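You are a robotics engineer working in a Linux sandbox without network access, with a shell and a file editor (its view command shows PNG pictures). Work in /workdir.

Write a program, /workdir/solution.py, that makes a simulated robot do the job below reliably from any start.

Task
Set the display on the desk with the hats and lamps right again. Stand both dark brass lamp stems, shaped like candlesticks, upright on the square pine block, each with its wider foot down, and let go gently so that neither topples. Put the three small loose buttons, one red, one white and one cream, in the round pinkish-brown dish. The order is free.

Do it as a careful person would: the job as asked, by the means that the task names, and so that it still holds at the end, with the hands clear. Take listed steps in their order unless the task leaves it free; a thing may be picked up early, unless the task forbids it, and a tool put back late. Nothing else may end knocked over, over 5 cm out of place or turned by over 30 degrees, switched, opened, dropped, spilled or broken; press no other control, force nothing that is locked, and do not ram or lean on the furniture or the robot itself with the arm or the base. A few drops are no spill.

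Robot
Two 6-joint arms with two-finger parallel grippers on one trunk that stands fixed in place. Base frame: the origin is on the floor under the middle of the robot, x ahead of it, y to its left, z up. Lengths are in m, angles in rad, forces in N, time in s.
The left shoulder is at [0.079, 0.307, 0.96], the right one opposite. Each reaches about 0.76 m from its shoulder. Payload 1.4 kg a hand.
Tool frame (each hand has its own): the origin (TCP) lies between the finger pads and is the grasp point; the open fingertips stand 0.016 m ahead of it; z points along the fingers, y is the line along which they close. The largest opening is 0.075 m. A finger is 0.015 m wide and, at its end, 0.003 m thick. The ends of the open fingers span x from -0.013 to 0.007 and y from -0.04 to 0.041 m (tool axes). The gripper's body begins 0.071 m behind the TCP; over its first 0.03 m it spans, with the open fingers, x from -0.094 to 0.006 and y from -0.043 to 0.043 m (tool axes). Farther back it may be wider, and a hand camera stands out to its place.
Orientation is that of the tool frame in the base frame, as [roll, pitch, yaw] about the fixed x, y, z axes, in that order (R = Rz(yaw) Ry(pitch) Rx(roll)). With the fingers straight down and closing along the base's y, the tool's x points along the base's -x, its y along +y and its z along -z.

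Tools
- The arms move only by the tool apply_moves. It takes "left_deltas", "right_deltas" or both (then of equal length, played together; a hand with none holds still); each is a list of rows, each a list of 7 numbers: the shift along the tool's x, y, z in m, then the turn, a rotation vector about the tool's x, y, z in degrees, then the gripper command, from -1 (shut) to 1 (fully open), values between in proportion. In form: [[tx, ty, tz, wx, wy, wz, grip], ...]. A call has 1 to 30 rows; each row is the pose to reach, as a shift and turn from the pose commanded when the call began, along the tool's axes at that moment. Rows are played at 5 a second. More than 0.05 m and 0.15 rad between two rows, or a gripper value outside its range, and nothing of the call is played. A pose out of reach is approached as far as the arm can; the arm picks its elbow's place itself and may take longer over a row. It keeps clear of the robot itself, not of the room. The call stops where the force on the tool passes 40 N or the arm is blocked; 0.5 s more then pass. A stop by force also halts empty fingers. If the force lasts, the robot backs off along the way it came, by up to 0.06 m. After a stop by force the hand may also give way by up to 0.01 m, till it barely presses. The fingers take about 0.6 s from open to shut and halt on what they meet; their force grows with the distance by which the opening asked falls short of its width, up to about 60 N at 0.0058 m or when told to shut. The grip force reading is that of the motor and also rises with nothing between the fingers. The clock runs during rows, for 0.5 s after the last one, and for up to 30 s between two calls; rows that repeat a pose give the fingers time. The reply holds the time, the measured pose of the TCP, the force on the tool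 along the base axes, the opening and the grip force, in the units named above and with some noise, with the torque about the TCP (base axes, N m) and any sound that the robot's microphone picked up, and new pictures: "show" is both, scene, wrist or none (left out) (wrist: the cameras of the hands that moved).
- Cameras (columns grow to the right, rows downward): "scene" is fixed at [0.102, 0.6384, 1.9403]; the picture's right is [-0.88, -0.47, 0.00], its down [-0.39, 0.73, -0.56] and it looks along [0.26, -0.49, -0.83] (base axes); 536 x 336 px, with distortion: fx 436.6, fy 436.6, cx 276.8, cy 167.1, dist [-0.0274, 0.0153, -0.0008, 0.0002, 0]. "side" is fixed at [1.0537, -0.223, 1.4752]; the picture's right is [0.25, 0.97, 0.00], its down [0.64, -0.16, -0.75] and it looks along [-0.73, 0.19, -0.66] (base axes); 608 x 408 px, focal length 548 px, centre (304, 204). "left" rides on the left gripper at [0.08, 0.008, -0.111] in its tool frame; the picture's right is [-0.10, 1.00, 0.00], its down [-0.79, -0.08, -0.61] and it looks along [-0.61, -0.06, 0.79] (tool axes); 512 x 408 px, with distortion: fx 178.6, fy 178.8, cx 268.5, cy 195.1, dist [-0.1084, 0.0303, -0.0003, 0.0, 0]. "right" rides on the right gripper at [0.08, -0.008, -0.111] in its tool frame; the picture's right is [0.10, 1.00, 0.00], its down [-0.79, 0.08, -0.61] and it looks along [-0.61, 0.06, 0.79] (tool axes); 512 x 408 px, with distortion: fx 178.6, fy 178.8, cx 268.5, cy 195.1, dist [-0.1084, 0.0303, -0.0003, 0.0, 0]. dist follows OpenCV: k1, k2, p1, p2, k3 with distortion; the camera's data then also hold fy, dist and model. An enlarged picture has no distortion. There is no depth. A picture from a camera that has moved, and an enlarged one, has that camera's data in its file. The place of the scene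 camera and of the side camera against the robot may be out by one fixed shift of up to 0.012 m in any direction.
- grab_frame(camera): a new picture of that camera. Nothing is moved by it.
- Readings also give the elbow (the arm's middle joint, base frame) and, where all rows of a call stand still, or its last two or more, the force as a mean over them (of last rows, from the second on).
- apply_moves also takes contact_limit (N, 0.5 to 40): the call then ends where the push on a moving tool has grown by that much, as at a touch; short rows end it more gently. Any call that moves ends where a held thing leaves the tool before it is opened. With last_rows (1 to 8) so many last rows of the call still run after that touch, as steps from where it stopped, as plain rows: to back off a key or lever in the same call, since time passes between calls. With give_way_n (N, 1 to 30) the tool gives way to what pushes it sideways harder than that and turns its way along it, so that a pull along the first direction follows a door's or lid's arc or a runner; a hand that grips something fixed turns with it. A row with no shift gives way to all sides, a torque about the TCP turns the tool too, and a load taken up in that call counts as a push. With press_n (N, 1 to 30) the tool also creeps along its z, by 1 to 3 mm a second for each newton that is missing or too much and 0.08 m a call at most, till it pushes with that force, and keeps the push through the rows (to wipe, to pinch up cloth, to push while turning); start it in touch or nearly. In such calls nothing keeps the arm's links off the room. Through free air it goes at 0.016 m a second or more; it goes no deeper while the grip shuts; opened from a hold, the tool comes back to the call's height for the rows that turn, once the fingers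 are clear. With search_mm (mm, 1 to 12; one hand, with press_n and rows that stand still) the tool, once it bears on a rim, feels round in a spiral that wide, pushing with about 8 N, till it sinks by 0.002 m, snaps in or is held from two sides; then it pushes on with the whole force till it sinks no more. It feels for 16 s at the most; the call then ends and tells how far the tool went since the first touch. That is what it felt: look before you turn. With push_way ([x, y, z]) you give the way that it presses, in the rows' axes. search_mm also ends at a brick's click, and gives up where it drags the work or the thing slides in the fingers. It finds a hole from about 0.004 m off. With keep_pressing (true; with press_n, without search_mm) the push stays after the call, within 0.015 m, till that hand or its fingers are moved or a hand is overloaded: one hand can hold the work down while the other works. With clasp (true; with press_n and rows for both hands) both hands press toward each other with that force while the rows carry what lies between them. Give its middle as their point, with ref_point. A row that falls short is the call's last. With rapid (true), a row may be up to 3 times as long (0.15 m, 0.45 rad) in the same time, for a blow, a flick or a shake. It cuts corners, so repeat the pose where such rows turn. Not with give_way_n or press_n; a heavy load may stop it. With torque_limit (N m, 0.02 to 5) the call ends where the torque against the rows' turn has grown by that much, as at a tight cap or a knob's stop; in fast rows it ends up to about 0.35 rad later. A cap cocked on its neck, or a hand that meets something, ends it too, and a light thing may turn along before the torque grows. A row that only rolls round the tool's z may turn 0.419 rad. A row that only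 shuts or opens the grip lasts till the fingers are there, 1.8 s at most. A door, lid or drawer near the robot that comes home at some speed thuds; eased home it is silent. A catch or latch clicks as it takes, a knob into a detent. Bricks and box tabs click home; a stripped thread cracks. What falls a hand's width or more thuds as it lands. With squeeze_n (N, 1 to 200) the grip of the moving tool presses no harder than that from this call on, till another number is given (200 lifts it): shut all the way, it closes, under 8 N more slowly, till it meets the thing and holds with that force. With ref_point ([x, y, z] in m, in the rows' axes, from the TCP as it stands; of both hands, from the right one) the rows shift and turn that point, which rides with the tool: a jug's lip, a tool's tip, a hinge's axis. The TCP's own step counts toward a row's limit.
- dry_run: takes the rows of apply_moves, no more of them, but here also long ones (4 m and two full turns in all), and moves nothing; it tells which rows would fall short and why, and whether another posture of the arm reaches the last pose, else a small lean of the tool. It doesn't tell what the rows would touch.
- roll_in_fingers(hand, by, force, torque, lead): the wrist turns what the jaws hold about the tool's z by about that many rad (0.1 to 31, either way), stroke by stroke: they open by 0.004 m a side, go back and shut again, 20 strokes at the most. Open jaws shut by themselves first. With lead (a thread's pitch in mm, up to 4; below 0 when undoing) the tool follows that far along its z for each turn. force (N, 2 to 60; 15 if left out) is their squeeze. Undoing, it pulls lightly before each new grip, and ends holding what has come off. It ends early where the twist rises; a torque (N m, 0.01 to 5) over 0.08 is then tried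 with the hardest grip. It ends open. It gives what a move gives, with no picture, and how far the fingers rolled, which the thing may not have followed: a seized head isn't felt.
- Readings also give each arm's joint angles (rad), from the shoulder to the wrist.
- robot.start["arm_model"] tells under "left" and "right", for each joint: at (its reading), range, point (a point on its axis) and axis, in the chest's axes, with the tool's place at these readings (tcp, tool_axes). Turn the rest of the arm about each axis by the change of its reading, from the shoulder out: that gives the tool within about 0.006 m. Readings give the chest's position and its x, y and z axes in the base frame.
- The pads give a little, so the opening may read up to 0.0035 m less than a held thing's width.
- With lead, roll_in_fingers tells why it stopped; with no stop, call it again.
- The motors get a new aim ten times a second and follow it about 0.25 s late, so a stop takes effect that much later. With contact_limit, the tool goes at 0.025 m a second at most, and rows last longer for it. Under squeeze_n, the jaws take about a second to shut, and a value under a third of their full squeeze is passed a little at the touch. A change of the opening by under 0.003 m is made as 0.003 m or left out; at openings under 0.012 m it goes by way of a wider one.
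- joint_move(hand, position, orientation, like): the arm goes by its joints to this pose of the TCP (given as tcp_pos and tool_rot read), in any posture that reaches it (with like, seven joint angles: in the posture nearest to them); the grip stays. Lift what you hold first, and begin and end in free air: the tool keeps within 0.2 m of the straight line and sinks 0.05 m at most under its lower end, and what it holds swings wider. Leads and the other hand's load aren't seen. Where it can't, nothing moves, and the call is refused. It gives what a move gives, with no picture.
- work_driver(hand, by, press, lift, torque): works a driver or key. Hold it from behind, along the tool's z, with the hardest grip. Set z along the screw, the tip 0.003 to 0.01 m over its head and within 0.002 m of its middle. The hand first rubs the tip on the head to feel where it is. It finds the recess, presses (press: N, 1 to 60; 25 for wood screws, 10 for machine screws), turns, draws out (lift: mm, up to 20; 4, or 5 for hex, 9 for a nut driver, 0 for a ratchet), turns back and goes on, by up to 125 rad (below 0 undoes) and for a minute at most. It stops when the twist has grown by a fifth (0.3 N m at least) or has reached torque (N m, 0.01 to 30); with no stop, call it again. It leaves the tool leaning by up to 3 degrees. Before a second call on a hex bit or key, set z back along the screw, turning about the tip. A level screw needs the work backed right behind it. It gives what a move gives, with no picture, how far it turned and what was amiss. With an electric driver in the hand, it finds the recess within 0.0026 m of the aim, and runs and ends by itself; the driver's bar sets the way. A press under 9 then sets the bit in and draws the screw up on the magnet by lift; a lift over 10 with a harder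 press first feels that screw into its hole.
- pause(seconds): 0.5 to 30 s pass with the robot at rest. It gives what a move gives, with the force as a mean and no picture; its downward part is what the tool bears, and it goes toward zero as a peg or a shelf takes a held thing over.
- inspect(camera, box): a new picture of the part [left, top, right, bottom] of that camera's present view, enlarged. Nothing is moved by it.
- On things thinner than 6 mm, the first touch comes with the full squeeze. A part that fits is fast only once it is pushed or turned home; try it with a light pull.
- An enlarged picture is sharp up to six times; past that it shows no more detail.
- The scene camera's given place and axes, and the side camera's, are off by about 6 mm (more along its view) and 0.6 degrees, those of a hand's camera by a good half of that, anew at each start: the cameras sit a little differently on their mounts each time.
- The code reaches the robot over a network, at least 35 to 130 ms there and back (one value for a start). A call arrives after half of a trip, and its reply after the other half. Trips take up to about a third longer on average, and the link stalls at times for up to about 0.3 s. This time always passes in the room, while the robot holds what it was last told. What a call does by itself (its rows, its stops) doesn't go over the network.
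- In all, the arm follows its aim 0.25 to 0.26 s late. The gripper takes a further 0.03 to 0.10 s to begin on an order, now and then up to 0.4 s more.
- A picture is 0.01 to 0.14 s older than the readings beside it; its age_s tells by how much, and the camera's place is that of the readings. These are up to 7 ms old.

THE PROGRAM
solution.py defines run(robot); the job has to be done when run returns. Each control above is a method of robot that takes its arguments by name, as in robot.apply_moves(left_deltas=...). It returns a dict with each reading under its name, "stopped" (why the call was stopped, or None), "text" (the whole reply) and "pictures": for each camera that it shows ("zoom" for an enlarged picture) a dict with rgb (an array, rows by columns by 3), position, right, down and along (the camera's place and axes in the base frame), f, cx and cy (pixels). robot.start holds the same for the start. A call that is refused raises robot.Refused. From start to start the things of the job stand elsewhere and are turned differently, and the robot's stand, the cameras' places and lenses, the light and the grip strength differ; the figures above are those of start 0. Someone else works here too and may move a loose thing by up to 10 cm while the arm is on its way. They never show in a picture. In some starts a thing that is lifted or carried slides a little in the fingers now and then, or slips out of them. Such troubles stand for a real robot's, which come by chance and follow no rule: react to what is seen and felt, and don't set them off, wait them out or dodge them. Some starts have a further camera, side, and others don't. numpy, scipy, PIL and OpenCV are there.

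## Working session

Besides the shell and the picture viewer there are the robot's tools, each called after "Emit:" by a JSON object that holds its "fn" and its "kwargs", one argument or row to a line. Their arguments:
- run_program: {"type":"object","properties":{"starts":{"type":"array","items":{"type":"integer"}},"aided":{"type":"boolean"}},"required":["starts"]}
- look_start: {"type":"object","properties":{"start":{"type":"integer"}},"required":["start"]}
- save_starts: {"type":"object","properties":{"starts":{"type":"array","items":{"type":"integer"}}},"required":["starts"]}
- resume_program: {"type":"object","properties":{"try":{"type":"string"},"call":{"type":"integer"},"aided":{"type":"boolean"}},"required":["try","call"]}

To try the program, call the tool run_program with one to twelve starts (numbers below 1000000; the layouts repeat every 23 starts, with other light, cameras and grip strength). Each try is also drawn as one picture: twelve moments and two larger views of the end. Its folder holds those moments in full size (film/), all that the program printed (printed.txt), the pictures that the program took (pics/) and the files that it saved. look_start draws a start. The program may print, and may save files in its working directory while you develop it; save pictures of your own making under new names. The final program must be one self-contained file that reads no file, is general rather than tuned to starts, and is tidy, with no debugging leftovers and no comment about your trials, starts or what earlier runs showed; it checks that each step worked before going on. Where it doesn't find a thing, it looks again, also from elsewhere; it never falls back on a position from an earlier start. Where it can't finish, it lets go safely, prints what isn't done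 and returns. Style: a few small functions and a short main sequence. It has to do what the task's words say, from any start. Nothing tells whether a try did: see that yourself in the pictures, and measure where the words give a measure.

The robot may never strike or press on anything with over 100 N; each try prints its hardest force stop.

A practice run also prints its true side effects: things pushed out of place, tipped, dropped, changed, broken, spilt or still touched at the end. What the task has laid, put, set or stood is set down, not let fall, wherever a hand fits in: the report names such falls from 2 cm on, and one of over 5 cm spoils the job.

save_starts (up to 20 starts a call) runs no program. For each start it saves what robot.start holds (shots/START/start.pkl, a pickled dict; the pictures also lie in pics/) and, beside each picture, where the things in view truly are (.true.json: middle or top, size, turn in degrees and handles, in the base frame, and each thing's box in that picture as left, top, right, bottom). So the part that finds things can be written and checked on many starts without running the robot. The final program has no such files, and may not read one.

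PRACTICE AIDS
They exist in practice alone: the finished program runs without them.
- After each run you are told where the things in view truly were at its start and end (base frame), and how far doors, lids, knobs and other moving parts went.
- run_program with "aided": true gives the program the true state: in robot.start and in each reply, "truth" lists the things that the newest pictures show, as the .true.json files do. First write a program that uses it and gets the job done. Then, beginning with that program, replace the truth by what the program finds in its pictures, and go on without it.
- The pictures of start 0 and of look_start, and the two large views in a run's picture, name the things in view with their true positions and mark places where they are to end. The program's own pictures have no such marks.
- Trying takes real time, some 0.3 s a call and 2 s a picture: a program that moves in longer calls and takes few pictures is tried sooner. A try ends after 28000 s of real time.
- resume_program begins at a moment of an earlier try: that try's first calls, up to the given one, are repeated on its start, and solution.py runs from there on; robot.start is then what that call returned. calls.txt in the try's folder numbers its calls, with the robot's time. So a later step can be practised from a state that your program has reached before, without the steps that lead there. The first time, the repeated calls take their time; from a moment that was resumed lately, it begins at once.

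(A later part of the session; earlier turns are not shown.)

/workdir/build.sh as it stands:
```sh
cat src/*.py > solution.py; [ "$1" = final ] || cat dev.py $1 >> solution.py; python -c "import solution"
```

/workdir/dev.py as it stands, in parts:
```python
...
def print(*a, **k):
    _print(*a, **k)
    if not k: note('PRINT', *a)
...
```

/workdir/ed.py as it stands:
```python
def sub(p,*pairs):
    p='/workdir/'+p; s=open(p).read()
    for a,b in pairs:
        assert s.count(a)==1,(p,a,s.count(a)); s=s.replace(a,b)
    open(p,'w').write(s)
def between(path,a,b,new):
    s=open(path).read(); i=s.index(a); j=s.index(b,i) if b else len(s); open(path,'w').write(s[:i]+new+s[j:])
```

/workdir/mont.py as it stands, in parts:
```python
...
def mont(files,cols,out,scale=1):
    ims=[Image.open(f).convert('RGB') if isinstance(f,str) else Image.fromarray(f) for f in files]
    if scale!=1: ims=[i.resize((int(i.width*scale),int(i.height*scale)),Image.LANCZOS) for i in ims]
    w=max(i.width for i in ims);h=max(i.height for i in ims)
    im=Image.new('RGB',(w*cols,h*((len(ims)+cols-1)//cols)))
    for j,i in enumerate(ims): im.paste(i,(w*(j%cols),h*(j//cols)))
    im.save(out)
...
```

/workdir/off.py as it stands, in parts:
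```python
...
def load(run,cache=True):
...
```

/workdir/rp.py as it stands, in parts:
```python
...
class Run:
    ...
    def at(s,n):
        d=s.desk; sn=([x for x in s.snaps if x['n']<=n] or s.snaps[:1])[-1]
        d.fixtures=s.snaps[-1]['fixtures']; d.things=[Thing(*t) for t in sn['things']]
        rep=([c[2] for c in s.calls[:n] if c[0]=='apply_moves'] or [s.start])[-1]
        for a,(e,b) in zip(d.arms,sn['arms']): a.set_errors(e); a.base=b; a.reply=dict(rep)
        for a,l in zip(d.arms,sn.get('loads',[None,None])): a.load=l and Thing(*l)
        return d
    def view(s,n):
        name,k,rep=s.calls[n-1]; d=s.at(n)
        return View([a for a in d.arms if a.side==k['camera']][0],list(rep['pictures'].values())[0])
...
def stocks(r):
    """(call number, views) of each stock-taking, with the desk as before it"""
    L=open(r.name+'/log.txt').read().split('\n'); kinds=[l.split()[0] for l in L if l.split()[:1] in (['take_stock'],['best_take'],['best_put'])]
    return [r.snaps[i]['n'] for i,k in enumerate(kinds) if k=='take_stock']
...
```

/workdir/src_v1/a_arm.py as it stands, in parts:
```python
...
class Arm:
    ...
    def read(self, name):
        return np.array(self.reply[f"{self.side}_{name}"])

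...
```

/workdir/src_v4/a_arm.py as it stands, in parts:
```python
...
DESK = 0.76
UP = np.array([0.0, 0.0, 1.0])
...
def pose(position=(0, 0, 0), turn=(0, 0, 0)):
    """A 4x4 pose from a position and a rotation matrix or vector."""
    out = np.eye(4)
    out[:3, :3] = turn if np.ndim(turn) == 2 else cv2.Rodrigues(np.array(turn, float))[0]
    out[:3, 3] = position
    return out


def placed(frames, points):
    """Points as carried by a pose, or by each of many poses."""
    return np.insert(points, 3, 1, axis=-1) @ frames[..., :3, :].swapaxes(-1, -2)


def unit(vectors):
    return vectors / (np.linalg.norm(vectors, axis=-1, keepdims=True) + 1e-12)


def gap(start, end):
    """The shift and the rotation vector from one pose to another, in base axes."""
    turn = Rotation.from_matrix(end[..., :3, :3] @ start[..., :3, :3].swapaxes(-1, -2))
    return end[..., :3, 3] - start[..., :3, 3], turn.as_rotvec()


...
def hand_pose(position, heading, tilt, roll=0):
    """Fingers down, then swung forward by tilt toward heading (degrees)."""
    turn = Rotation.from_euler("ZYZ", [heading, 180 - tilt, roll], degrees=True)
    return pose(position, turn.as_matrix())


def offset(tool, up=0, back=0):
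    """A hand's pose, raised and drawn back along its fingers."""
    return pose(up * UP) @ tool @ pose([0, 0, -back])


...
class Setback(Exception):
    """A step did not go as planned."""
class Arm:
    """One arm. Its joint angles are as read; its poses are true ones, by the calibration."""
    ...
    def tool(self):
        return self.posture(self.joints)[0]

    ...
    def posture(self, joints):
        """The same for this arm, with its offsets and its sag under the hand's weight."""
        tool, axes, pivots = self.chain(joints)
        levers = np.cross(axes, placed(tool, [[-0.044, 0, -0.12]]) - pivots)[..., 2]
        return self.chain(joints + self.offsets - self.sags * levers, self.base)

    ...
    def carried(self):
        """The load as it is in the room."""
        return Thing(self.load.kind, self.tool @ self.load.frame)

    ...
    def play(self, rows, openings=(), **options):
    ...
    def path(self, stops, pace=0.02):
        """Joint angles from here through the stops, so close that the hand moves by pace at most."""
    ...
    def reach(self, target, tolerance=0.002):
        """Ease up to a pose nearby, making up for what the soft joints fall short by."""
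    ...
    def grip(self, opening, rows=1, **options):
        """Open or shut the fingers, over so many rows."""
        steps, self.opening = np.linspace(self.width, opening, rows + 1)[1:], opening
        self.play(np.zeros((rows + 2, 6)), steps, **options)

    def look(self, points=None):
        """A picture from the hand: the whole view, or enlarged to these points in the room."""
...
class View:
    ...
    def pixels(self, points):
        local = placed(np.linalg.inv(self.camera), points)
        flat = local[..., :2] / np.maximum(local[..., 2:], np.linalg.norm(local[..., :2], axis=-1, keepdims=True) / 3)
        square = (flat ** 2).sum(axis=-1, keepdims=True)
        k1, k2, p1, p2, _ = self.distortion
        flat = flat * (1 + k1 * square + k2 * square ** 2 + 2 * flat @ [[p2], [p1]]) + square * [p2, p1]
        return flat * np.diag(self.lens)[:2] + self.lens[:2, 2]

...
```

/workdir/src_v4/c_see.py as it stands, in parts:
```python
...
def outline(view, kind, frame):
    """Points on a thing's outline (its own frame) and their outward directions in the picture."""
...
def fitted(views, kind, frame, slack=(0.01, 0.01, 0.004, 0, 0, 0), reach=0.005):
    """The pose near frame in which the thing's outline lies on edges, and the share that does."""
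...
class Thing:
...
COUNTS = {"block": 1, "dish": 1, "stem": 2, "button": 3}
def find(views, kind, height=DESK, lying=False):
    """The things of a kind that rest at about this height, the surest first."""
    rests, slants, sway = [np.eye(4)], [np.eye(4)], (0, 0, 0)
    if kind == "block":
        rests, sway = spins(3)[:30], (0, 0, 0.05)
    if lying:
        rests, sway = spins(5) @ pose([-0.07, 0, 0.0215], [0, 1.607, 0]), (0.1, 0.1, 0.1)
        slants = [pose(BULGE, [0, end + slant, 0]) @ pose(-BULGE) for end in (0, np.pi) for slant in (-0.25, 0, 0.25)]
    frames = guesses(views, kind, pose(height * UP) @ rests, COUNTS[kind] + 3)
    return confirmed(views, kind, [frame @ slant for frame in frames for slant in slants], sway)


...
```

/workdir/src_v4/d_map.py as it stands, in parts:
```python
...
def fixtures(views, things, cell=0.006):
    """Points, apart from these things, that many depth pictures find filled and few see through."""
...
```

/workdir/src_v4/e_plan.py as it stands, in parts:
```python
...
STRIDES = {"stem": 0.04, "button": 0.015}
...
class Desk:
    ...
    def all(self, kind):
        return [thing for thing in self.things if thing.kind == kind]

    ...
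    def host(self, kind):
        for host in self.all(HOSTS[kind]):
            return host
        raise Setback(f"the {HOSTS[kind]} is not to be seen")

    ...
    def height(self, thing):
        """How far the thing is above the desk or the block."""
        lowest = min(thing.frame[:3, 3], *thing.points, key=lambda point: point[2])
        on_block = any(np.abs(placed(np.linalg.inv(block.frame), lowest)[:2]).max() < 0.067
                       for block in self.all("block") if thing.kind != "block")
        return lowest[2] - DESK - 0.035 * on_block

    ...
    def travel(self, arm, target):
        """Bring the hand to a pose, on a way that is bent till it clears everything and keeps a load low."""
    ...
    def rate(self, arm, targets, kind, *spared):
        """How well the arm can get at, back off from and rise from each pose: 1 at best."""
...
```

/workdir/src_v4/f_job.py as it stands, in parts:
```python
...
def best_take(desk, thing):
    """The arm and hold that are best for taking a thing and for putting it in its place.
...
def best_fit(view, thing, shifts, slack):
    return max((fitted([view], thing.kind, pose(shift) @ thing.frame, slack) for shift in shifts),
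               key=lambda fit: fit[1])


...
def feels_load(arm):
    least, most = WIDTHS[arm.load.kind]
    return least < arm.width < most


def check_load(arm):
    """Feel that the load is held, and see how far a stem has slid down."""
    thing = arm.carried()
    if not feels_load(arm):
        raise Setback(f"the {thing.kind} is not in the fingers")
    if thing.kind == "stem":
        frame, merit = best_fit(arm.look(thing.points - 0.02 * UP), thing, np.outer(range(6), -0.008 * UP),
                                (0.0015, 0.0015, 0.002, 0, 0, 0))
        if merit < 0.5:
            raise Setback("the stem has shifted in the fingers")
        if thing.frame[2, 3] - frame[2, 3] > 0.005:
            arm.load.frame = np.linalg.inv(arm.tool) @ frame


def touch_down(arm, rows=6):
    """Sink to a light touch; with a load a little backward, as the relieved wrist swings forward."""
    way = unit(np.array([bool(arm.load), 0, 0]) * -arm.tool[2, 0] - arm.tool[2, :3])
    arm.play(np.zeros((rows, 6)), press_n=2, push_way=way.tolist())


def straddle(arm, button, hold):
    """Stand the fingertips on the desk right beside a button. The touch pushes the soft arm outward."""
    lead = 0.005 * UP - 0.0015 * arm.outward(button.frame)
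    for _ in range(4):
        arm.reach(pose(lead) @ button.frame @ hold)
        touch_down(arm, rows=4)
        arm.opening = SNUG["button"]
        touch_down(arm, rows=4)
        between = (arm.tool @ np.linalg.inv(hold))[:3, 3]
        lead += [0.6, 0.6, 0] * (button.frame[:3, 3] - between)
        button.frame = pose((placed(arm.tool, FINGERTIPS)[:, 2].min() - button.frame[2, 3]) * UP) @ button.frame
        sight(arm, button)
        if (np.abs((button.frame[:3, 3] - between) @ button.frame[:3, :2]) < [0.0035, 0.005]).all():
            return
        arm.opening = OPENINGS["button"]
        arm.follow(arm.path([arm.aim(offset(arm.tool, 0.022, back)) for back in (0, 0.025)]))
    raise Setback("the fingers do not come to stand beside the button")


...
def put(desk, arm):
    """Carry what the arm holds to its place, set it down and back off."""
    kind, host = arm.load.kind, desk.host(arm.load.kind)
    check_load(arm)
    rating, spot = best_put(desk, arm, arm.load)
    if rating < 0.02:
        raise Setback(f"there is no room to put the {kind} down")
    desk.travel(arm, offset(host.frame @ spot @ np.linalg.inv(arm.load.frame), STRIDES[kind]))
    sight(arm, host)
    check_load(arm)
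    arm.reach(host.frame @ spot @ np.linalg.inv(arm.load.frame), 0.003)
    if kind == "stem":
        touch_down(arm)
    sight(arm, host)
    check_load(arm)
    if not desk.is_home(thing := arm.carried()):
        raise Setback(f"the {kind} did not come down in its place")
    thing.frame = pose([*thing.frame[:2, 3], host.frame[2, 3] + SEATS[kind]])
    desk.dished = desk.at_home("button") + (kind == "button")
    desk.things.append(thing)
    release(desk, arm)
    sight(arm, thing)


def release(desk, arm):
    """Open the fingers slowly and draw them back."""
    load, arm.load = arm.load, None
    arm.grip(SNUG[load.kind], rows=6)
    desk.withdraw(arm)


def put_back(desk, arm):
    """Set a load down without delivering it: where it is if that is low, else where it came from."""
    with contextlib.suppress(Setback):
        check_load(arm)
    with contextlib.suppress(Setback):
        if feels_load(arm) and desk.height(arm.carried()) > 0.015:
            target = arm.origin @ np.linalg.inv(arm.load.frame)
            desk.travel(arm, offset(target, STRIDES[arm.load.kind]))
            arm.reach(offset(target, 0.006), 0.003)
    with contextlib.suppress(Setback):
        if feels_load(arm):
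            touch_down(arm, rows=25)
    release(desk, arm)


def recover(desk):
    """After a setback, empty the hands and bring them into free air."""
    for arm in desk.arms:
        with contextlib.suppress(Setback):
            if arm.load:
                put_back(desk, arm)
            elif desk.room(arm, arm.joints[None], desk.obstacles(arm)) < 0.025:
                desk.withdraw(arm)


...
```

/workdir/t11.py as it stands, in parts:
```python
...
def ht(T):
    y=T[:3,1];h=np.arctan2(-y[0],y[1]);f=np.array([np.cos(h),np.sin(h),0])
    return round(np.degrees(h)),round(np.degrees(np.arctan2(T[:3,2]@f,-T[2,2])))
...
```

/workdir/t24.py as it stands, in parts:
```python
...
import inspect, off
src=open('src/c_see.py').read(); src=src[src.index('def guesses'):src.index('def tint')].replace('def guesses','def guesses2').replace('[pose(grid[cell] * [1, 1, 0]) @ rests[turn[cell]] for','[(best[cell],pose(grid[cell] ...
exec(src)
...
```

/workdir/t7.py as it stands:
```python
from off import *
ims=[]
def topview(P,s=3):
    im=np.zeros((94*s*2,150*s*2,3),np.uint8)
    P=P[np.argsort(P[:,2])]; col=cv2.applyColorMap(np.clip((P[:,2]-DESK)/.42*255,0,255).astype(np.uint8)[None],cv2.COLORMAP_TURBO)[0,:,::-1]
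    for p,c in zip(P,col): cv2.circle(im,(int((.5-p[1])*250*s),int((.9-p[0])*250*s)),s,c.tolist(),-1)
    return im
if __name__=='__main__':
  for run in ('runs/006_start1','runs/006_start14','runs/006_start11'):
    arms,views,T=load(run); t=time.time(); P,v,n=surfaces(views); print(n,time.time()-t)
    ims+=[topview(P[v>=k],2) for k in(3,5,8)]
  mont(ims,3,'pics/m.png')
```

```bash
cd /workdir && export OMP_NUM_THREADS=1; cat > t64.py <<'E'
from rp import *
import glob,re
ims=[]
for run in sorted(glob.glob('runs/01[345]_*')):
    L=open(run+'/log.txt').read().split('\n')
    for i,l in enumerate(L):
        if (re.search(r' w2\d\.\d .*left the tool',l) and (n:=int(l.split()[0])+1)) or ('PRINT' in l and 'shifted' in l and (n:=max(int(x.split()[0]) for x in L[:i] if x[:1].isdigit()))):
            r=Run(run)
            if r.calls[n-1][0]!='inspect': continue
            v=r.view(n); arm=v.arm
            if not arm.load:
                t=[x for x in L[:i] if 'best_take' in x][-1]; tilt=float(re.search(r' t(\S+) l',t)[1])
                arm.load=Thing('stem',np.linalg.inv(hand_pose([0,0,0.14],0,tilt)@pose([0.045,0,0.04])))
            t=arm.carried(); out=[]
            for sl in ((0.0015,0.0015,0.002,0,0,0),(0.003,0.003,0.003,0,0,0),(0.003,0.003,0.003,.02,.02,0)):
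                f,m=best_fit(v,t,np.outer(range(9),-0.008*UP),sl); out.append(f"{np.round((f-t.frame)[:3,3]*1000)} {m:.2f} h{r.desk.height(Thing('stem',f))*1000:.0f} tilt{np.degrees(np.arccos(f[2,2])):.0f}")
            print(run,n,round(arm.width,4),' | '.join(out))
            im=(np.sqrt(v.rgb*255.)).astype(np.uint8)
            for p in v.pixels(placed(f,outline(v,'stem',f)[0])): cv2.circle(im,tuple(p.astype(int)),0,(0,255,0),1)
            ims.append(cv2.resize(im[::-1,::-1],(400,318),interpolation=cv2.INTER_AREA))
mont(ims,3,'pics/m.png')
E
python t64.py | sed 's/  */ /g'
```

```text
runs/013_start17 66 0.0253 [ -1. -0. -56.] 0.46 h-17 tilt1 | [ -3. 0. -55.] 0.48 h-15 tilt1 | [ -3. 3. -48.] 0.50 h-9 tilt1
runs/013_start19 124 0.0247 [ -0. 0. -48.] 0.47 h-15 tilt2 | [ -0. 0. -48.] 0.47 h-15 tilt2 | [ -0. 0. -48.] 0.47 h-14 tilt1
runs/014_start41 88 0.03 [ -1. -2. -26.] 0.48 h9 tilt3 | [ -0. -3. -26.] 0.48 h9 tilt3 | [ 1. -2. -26.] 0.47 h9 tilt3
runs/015_start102 62 0.026 [ -0. 0. -64.] 0.60 h-14 tilt1 | [ -4. 1. -49.] 0.61 h-0 tilt1 | [ -4. 1. -49.] 0.61 h0 tilt0
runs/015_start103 91 0.0261 [ -1. -0. -48.] 0.53 h-1 tilt1 | [ -5. 1. -47.] 0.57 h0 tilt1 | [ -5. 1. -47.] 0.57 h1 tilt0
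```

View /workdir/pics/m.png

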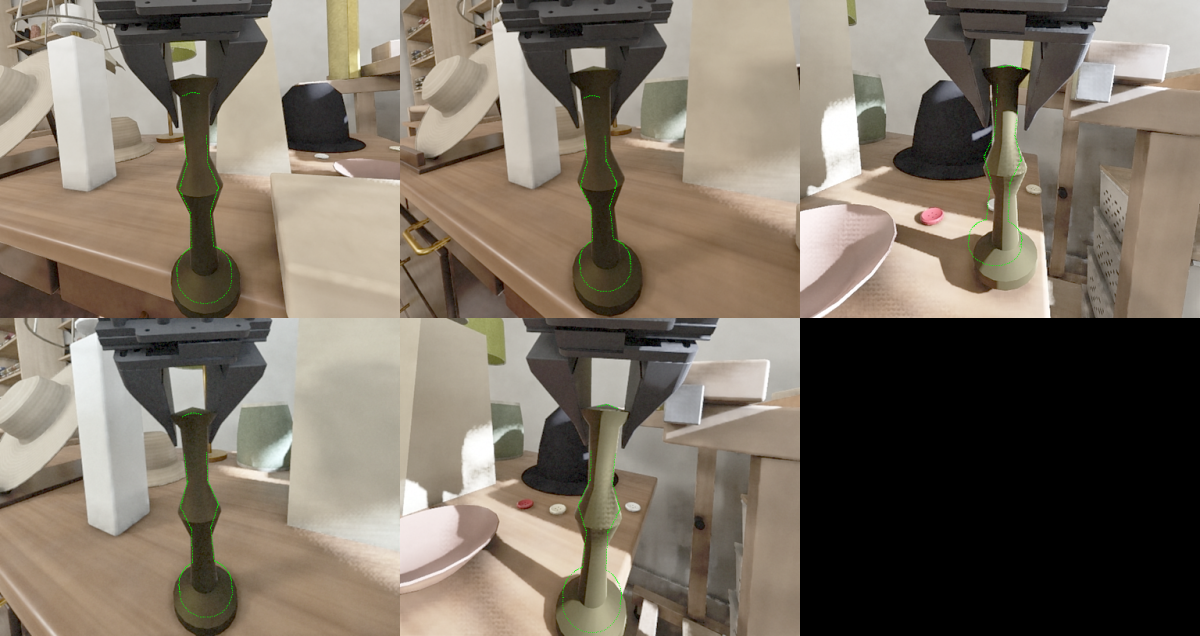

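```bash
cd /workdir && export OMP_NUM_THREADS=1 && python - <<'E'
s=open('t64.py').read()
a=s.index("            for sl in"); b=s.index("            print(run")
s=s[:a]+'''            ahead=unit(arm.tool[:3,2]*[1,1,0]); side=np.cross(UP,ahead); A=np.array([ahead,side,UP])
            for sl,ah in (((0.004,0.004,0.004,0,0,0),(0,-.01,-.02)),((0.005,0.005,0.005,.05,.05,0),(0,-.01,-.02)),((0.005,0.005,0.005,.05,.05,0),(0,-.012))):
                f,m=best_fit(v,t,[k*-0.008*UP+j*ahead for k in range(8) for j in ah],sl); out.append(f"{np.round(A@(f-t.frame)[:3,3]*1000)} {m:.2f} h{r.desk.height(Thing('stem',f))*1000:.0f} tilt{np.round(np.degrees(A[:2]@f[:3,2]))}")
'''+s[b:]
open('t64.py','w').write(s)
E
python t64.py | sed 's/  */ /g'; sed -n 1,25p t48.py
```

```text
runs/013_start17 66 0.0253 [-23. 1. -37.] 0.76 h2 tilt[ 0. -0.] | [-18. 1. -38.] 0.81 h1 tilt[-4. -1.] | [-18. 2. -38.] 0.81 h1 tilt[-4. -1.]
runs/013_start19 124 0.0247 [-25. 0. -28.] 0.72 h5 tilt[ 2. -0.] | [-23. 1. -29.] 0.81 h4 tilt[-3. -0.] | [-23. 1. -29.] 0.80 h4 tilt[-3. -0.]
runs/014_start41 88 0.03 [ -7. -4. -27.] 0.52 h7 tilt[2. 2.] | [ -7. -3. -27.] 0.51 h8 tilt[4. 2.] | [ -7. -3. -27.] 0.52 h8 tilt[4. 2.]
runs/015_start102 62 0.026 [-19. 1. -46.] 0.79 h3 tilt[1. 0.] | [-13. 2. -45.] 0.82 h2 tilt[-4. 0.] | [-13. 2. -46.] 0.82 h2 tilt[-4. 0.]
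runs/015_start103 91 0.0261 [-17. -2. -47.] 0.73 h-0 tilt[0. 1.] | [-12. -1. -47.] 0.77 h-1 tilt[-4. 0.] | [-12. -1. -47.] 0.77 h-1 tilt[-4. -0.]
from rp import *
import glob
np.set_printoptions(precision=1)
for run in sys.argv[1:]:
    r=Run('runs/'+run); held=None
    for n,(name,k,rep) in enumerate(r.calls,1):
        if k.get('squeeze_n')==40:
            side='left' if 'left_deltas' in k else 'right'; d=r.at(n); arm=[a for a in d.arms if a.side==side][0]
            if arm.tool[2,3]<.82: continue
            tilt=min((20,35,50,60,70),key=lambda t:abs(t-np.degrees(np.arccos(-arm.tool[2,2])))); held=np.linalg.inv(hand_pose([0,0,.14],0,tilt)@pose([.045,0,.04]))
            tr=min((t for t in r.truth(r.pics(0,n)[-1]) if 'stem' in t['name']),key=lambda t:np.linalg.norm(t['centre']-arm.tool[:3,3])); g=tr['centre']-placed(arm.tool@held,.0725*UP); print(run,'t',tilt,end=' ')
        elif held is not None and name=='apply_moves' and rep[side+'_grip_width']>.05: held=None; print()
        elif held is not None and name=='inspect' and k['camera']==side and r.calls[n][0]!='inspect':
            v=r.view(n); arm=v.arm; th=Thing('stem',arm.tool@held)
            f0,m0=fitted([v],'stem',th.frame,(.002,.002,.002,0,0,0)); f,m=best_fit(v,th,np.outer(range(7),-.01*UP),(.004,.004,.004,.05,.05,.05))
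            tr=min((t for t in r.truth(n) if 'stem' in t['name']),key=lambda t:np.linalg.norm(t['centre']-arm.tool[:3,3]))
            print('| dz%.0f dt%.0f: %.2f(%.0f) %.2f(%.0f,%.0f)'%((tr['centre']-g-placed(th.frame,.0725*UP))[2]*1e3,tr['tilt']-np.degrees(np.arccos(th.frame[2,2])),m0,(f0-th.frame)[2,3]*1e3,m,(f-th.frame)[2,3]*1e3,np.degrees(np.linalg.norm(gap(f,th.frame)[1]))),end=' ')
```

```bash
cd /workdir && export OMP_NUM_THREADS=1 && cat > t65.py <<'E'
# wide held-stem search on all logged check_load pictures
from rp import *
import glob,re
for run in sum((sorted(glob.glob(a)) for a in sys.argv[1:]),[]):
    L=open(run+'/log.txt').read().split('\n'); r=Run(run); out=[]; held=None
    for n,(name,k,rep) in enumerate(r.calls,1):
        if k.get('squeeze_n')==40:
            side='left' if 'left_deltas' in k else 'right'; arm=r.at(n).arms[side=='left']
            tilt=min((20,35,50,60,70),key=lambda t:abs(t-np.degrees(np.arccos(-arm.tool[2,2])))); held=np.linalg.inv(hand_pose([0,0,.14],0,tilt)@pose([.045,0,.04])); out.append(f'|t{tilt}')
        elif held is not None and name=='apply_moves' and rep[side+'_grip_width']>.05: held=None
        elif held is not None and name=='inspect' and r.calls[n][0]!='inspect':
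            v=r.view(n); t=Thing('stem',arm.tool@held); back=-unit(arm.tool[:3,2]*[1,1,0])
            m0=fitted([v],'stem',t.frame,(.0015,.0015,.002,0,0,0))[1]
            f,m=best_fit(v,t,[k*-0.008*UP+j*back for k in range(8) for j in (0,.012)],(0.004,0.004,0.004,.04,.04,0))
            out.append(f"{m0*100:.0f}>{m*100:.0f}({(f-t.frame)[2,3]*1000:.0f},{np.linalg.norm((f-t.frame)[:2,3])*1000:.0f},{np.degrees(np.linalg.norm(gap(f,t.frame)[1])):.0f})")
    print(run[5:].replace('start',''),' '.join(out),flush=True)
E
(python t65.py 'runs/014_*' > o1.txt 2>&1 & python t65.py 'runs/015_*' > o2.txt 2>&1; wait); cat o1.txt o2.txt
```

```text
014_28 |t50 71>80(6,8,2) 73>80(6,8,1) 74>80(8,12,3) |t50 68>76(4,3,2) 70>75(2,1,2) 68>75(4,6,1)
014_33 |t50 75>87(8,11,3) 79>88(8,12,3) 78>86(6,13,2) |t50 78>85(2,4,2) 81>84(-4,3,2) 77>83(2,6,1)
014_34 |t60 73>76(3,2,1) 76>79(-0,2,2) 76>76(2,2,1) |t50 80>84(2,4,2) 81>86(-4,1,1) 80>84(-4,0,0)
014_37 |t50 73>81(3,4,3) 72>83(7,10,2) 75>82(5,11,2) |t50 74>80(5,11,0) 78>81(3,8,1) 79>82(3,10,1)
014_38 |t50 78>77(1,2,0) 79>78(2,2,1) 80>83(6,7,0) |t50 73>78(-8,6,2) 79>81(-7,6,3) 78>80(1,8,2)
014_39 |t50 84>83(1,1,1) 82>82(1,1,0) 83>82(1,0,1) |t50 68>82(3,12,2) 71>81(-3,7,2) 71>83(3,13,1)
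014_40 |t50 76>83(6,9,1) 76>83(6,11,1) 77>83(6,11,1) |t50 74>86(3,10,0) 78>86(-6,3,1) 81>85(-5,3,1)
014_41 |t50 75>89(7,11,1) 75>86(5,12,1) 76>85(5,12,1) |t50 39>52(-27,8,2) |t50 72>86(4,13,1) 75>82(2,14,1) 77>85(3,13,1)
014_42 |t50 78>82(4,2,3) 79>85(3,3,3) 80>86(5,9,1) |t50 61>67(8,14,1) 69>71(4,3,1) |t50 62>72(8,16,1) 61>76(6,19,2)
014_45 |t50 74>84(2,6,2) 78>86(8,10,2) 82>85(7,12,1) |t50 76>86(3,12,0) 75>84(-4,6,1) 77>86(2,13,1) |t50 84>85(4,3,1) 73>81(5,2,1) 78>81(5,1,1) |t20 71>78(3,2,1) 72>75(3,1,0) 70>73(3,2,1)
015_100 |t50 78>84(8,8,0) 80>84(6,9,0) 78>82(7,9,1) |t50 73>84(6,10,1) 69>82(5,10,1) 73>83(5,11,1)
015_101 |t50 83>83(-0,1,1) |t50 76>85(7,11,2) 75>83(2,4,4) 82>88(6,11,1) |t50 79>83(2,1,1) 85>85(6,7,1) 82>86(7,9,1)
015_102 |t50 39>80(-46,13,5) |t50 77>83(-2,1,1) 77>83(-1,3,2) 76>82(1,9,1) |t50 71>86(5,11,2) 76>80(-3,3,0) 74>83(5,11,1)
015_103 |t60 73>77(3,4,1) 75>76(5,2,0) 77>76(4,3,1) |t50 38>75(-47,13,4) |t50 77>83(5,11,1) 76>80(4,10,1) 78>83(3,11,0)
015_106 |t50 56>84(5,4,2) 58>81(5,4,2) 59>85(6,3,2) |t50 73>75(1,1,1) 79>79(2,1,1) 78>82(6,8,0)
015_107 |t50 80>78(-1,4,2) 79>83(-1,5,2) 81>82(4,12,1) |t50 73>83(-0,8,2) 79>83(-3,3,2) 81>84(3,10,1)
015_108 |t50 82>84(2,1,4) 83>87(6,8,2) 81>85(-1,1,1) |t50 75>77(5,8,1) 72>81(-2,2,1) 73>80(-3,2,1)
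015_109 |t50 82>81(2,2,2) 81>81(0,1,1) 83>85(6,10,0) |t50 74>81(4,6,0) 79>81(0,2,3) 78>81(5,7,0)
015_110 |t50 82>82(-1,2,1) 79>85(7,8,0) 79>84(6,10,0) |t50 70>79(-2,6,1) 67>77(-3,3,2) 70>81(3,11,1)
015_111 |t50 68>80(5,11,1) 71>83(4,11,1) 69>81(3,10,1) |t50 71>75(6,5,1) 77>78(2,1,1) 73>74(5,4,2)
```

```bash
cd /workdir && export OMP_NUM_THREADS=1 && cat > e1.py <<'E'
import ed
ed.between('src/f_job.py','def check_load','def straddle','''def check_load(arm):
    """Feel that the load is held, and see whether a stem has slid down, or slid and swung."""
    thing = arm.carried()
    if not feels_load(arm):
        raise Setback(f"the {thing.kind} is not in the fingers")
    if thing.kind == "button":
        return
    view, slides = arm.look(thing.points - 0.02 * UP), np.outer(range(7), -0.008 * UP)
    frame, merit = best_fit(view, thing, slides[:5], (0.0015, 0.0015, 0.002, 0, 0, 0))
    if swung := merit < 0.52:
        slides = np.vstack([slides, slides - 0.015 * arm.tool[:3, 2]])
        frame, merit = best_fit(view, thing, slides, (0.004, 0.004, 0.004, 0.04, 0.04, 0))
    if merit > 0.5 and thing.frame[2, 3] - frame[2, 3] > 0.005:
        arm.load.frame = np.linalg.inv(arm.tool) @ frame
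    if swung:
        raise Setback("the stem has shifted in the fingers")


def touch_down(arm, rows, slant=0):
    """Sink to a light touch. A slant of 1 makes up for the wrist's swing when it is relieved of a stem."""
    way = -unit(arm.tool[2, :3] * [1 + slant, 1, 1])
    arm.play(np.zeros((rows, 6)), press_n=2, push_way=way.tolist())


''')
ed.sub('src/f_job.py',("        touch_down(arm)\n","        touch_down(arm, rows=6, slant=1)\n"))
ed.between('src/f_job.py','def put_back','def recover','''def put_back(desk, arm):
    """Set a load down without delivering it: where it is if that is low, else where it came from."""
    with contextlib.suppress(Setback):
        check_load(arm)
    with contextlib.suppress(Setback):
        if feels_load(arm) and desk.height(arm.carried()) > 0.015:
            above = offset(arm.origin @ np.linalg.inv(arm.load.frame), STRIDES[arm.load.kind])
            desk.travel(arm, above)
            arm.reach(above, 0.005)
    with contextlib.suppress(Setback):
        if feels_load(arm) and desk.height(arm.carried()) > 0.004:
            touch_down(arm, rows=25)
    release(desk, arm)


''')
ed.sub('src/c_see.py',("rests, COUNTS[kind] + 3)","rests, 5 if lying else 5 * COUNTS[kind] + 2)"))
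E
python e1.py; sh build.sh; cat > t66.py <<'E'
# new check_load on the slipped cases
from rp import *
for run,n,tilt in (('013_start17',66,50),('013_start19',124,50),('014_start41',88,50),('015_start102',62,50),('015_start103',91,50)):
    r=Run('runs/'+run); v=r.view(n); arm=v.arm; arm.look=lambda p:v
    arm.load=Thing('stem',np.linalg.inv(hand_pose([0,0,0.14],0,tilt)@pose([0.045,0,0.04]))); a=arm.carried().frame
    try: check_load(arm); e=''
    except Setback as x: e=x
    print(run,e,np.round((arm.carried().frame-a)[:3,3]*1000),round(r.desk.height(arm.carried())*1000))
E
python t66.py; grep -A12 "PRINT.*shifted" runs/014_start41/log.txt | grep -v -E "miss|take_stock" | sed 's/  */ /g' | cut -c1-120 | head -10
```

```text
013_start17 the stem has shifted in the fingers [-17.   8. -37.] 1
013_start19 the stem has shifted in the fingers [-18.   3. -30.] 4
014_start41 the stem has shifted in the fingers [-11.   5. -29.] 6
015_start102 the stem has shifted in the fingers [-12.   4. -46.] 3
015_start103 the stem has shifted in the fingers [-15.   6. -44.] 3
PRINT Looking again: the stem has shifted in the fingers
89 true brass stem [ 444. -243. 840.] tilt 7
 best_fit check_load stem shift [ -0.6 -1.6 -25.8] m0.48 (0s)
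90 179s put_back/travel r 4 [ 469.8 -238.6 883.9] h-40 t49.7 l0.7 w30.0 g36 [ 4 1 -2] 
91 180s put_back/reach r 4 [ 472.7 -239.9 868.5] h-40 t50.8 l1.6 w30.0 g37 [0 0 1] 
92 182s put_back/reach r 3 [ 476.3 -243.2 867.8] h-41 t52.9 l1.6 w30.0 g35 [-2 0 6] 
93 183s put_back/reach r 3 [ 479.1 -244.8 866.9] h-41 t54.0 l1.3 w29.6 g35 [-2 -1 9] 
94 188s put_back/touch_down r 25 [ 480.1 -246.8 867.4] h-42 t53.6 l1.0 w29.6 g35 [-4 -1 5] 
95 192s release/grip r 8 [ 471.5 -242. 853.4] h-40 t49.9 l-0.3 w67.9 g0 [-2 -1 0] 
96 195s release/withdraw r 14 [ 421.9 -203.6 944.4] h-40 t48.7 l-1.0 w67.9 g0 [ 1 0 -2] 
```

```bash
cd /workdir && export OMP_NUM_THREADS=1 && cat > t67.py <<'E'
# can a button that was moved 5-10 cm be taken?
from rp import *
import glob,time
rng=np.random.default_rng(0)
for run in sum((sorted(glob.glob(a)) for a in sys.argv[1:]),[]):
    r=Run(run); first=r.at(stocks(r)[0]).all('button'); d=r.at(10**6); base=[t for t in d.things if t.kind!='button']
    B=d.host('stem').frame[:2,3]; D=d.host('button').frame[:2,3]; low=KDTree(np.vstack([d.fixtures[d.fixtures[:,2]<0.80],d.host('stem').points])[:,:2]); out=[]
    while len(out)<8:
        a=rng.uniform(0,6.3); p=first[rng.integers(len(first))].frame[:2,3]+rng.uniform(.05,.1)*np.array([np.cos(a),np.sin(a)])
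        u,v=(p-B)@[-.707,-.707],(p-B)@[.707,-.707]
        if u>0.205 or np.linalg.norm(p-D)<0.07 or low.query(p)[0]<0.025 or np.linalg.norm(p-B-[.223,-.293])<0.115: continue
        b=Thing('button',pose([*p,DESK])); d.things=base+[b]
        try: arm,hold=best_take(d,b); x=d.rate(arm,(b.frame@hold)[None],'button',b)[0]; s=f"{x*100:.0f}{arm.side[0]}{ht(b.frame@hold)[1]}"
        except Setback: s='NONE'
        out.append(f"({u*100:.0f},{v*100:.0f}){s}")
    print(run[5:].replace('start',''),' '.join(out),flush=True)
E
(timeout 570 python t67.py 'runs/015_start10[0-6]' > o1.txt 2>&1 & timeout 570 python t67.py 'runs/015_start10[7-9]' 'runs/015_start11*' > o2.txt 2>&1; wait); cat o1.txt o2.txt
```

```text
015_100 (15,28)94r-10 (15,31)79r-30 (18,10)98r10 (20,25)83r-30 (17,25)84r10 (14,11)86r37 (15,26)97r-10 (17,29)94r-10
015_101 (0,23)57r37 (14,29)76r30 (3,23)86r30 (6,21)89r30 (-0,16)49r37 (16,17)95r0 (15,19)98r10 (18,13)97r0
015_102 (17,38)30r37 (13,25)95r30 (20,29)82r-30 (1,18)46r37 (15,25)98r0 (18,30)93r-20 (13,18)91r10 (19,33)82r-30
015_103 (13,15)93r0 (19,23)86r0 (18,24)79r0 (19,26)75r0 (-1,19)39r37 (3,20)83r30 (11,22)97r20 (12,16)93r0
015_107 (18,38)67r37 (19,26)83r-30 (6,22)81r37 (17,21)97r10 (18,36)77r37 (12,17)95r0 (18,32)78r-30 (16,26)89r20
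015_108 (-1,21)52r37 (20,23)72r0 (2,17)63r-10 (19,30)72r-30 (-10,27)NONE (19,37)58r30 (18,34)72r-30 (2,23)86r30
015_109 (15,25)90r10 (15,21)96r0 (9,21)91r10 (13,26)95r-10 (7,19)93r10 (9,21)90r10 (10,25)93r30 (19,22)83r-10
015_110 (17,32)82r-20 (11,25)95r30 (17,16)98r0 (20,36)36r-30 (15,17)96r0 (11,25)93r30 (1,17)58r30 (14,25)89r20
015_111 (9,19)64r20 (20,21)81r0 (19,31)76r-30 (9,20)80r20 (18,22)90r-10 (12,23)98r30 (13,18)88r20 (7,21)83r30
```

```bash
cd /workdir; cat > drop.py <<'E'

# dev only: let go of one stem over the block's edge, to practise the recovery
_follow = Arm.follow; _state = dict(seen=0, done=False)
def _dropping(self, path, **k):
    names = [f.name for f in traceback.extract_stack()]
    if not _state['done'] and self.load and self.load.kind == 'stem' and names[-3:-1] == ['put', 'travel']:
        rng = np.random.default_rng(int(1e4 * self.robot.start['left_tcp_pos'][0])); which, out = rng.integers(2), rng.uniform(0.068, 0.08)
        _state['seen'] += 1
        if _state['seen'] > which:
            _state['done'] = True
            fine = np.vstack([np.linspace(a, b, 10, endpoint=False) for a, b in zip(path, path[1:])])
            feet = (np.linalg.inv(_desk[0].host('stem').frame) @ self.posture(fine)[0] @ self.load.frame)[:, :2, 3]
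            i = np.argmax(np.abs(feet).max(1) < out)
            _follow(self, np.vstack([path[:i // 10 + 1], fine[i]]))
            with contextlib.suppress(Setback): self.reach(self.posture(fine[i])[0], 0.003)
            self.grip(0.06)
            raise Setback('DEV DROP')
    return _follow(self, path, **k)
Arm.follow = _dropping
E
sh build.sh drop.py
```

```text
(no output)
```

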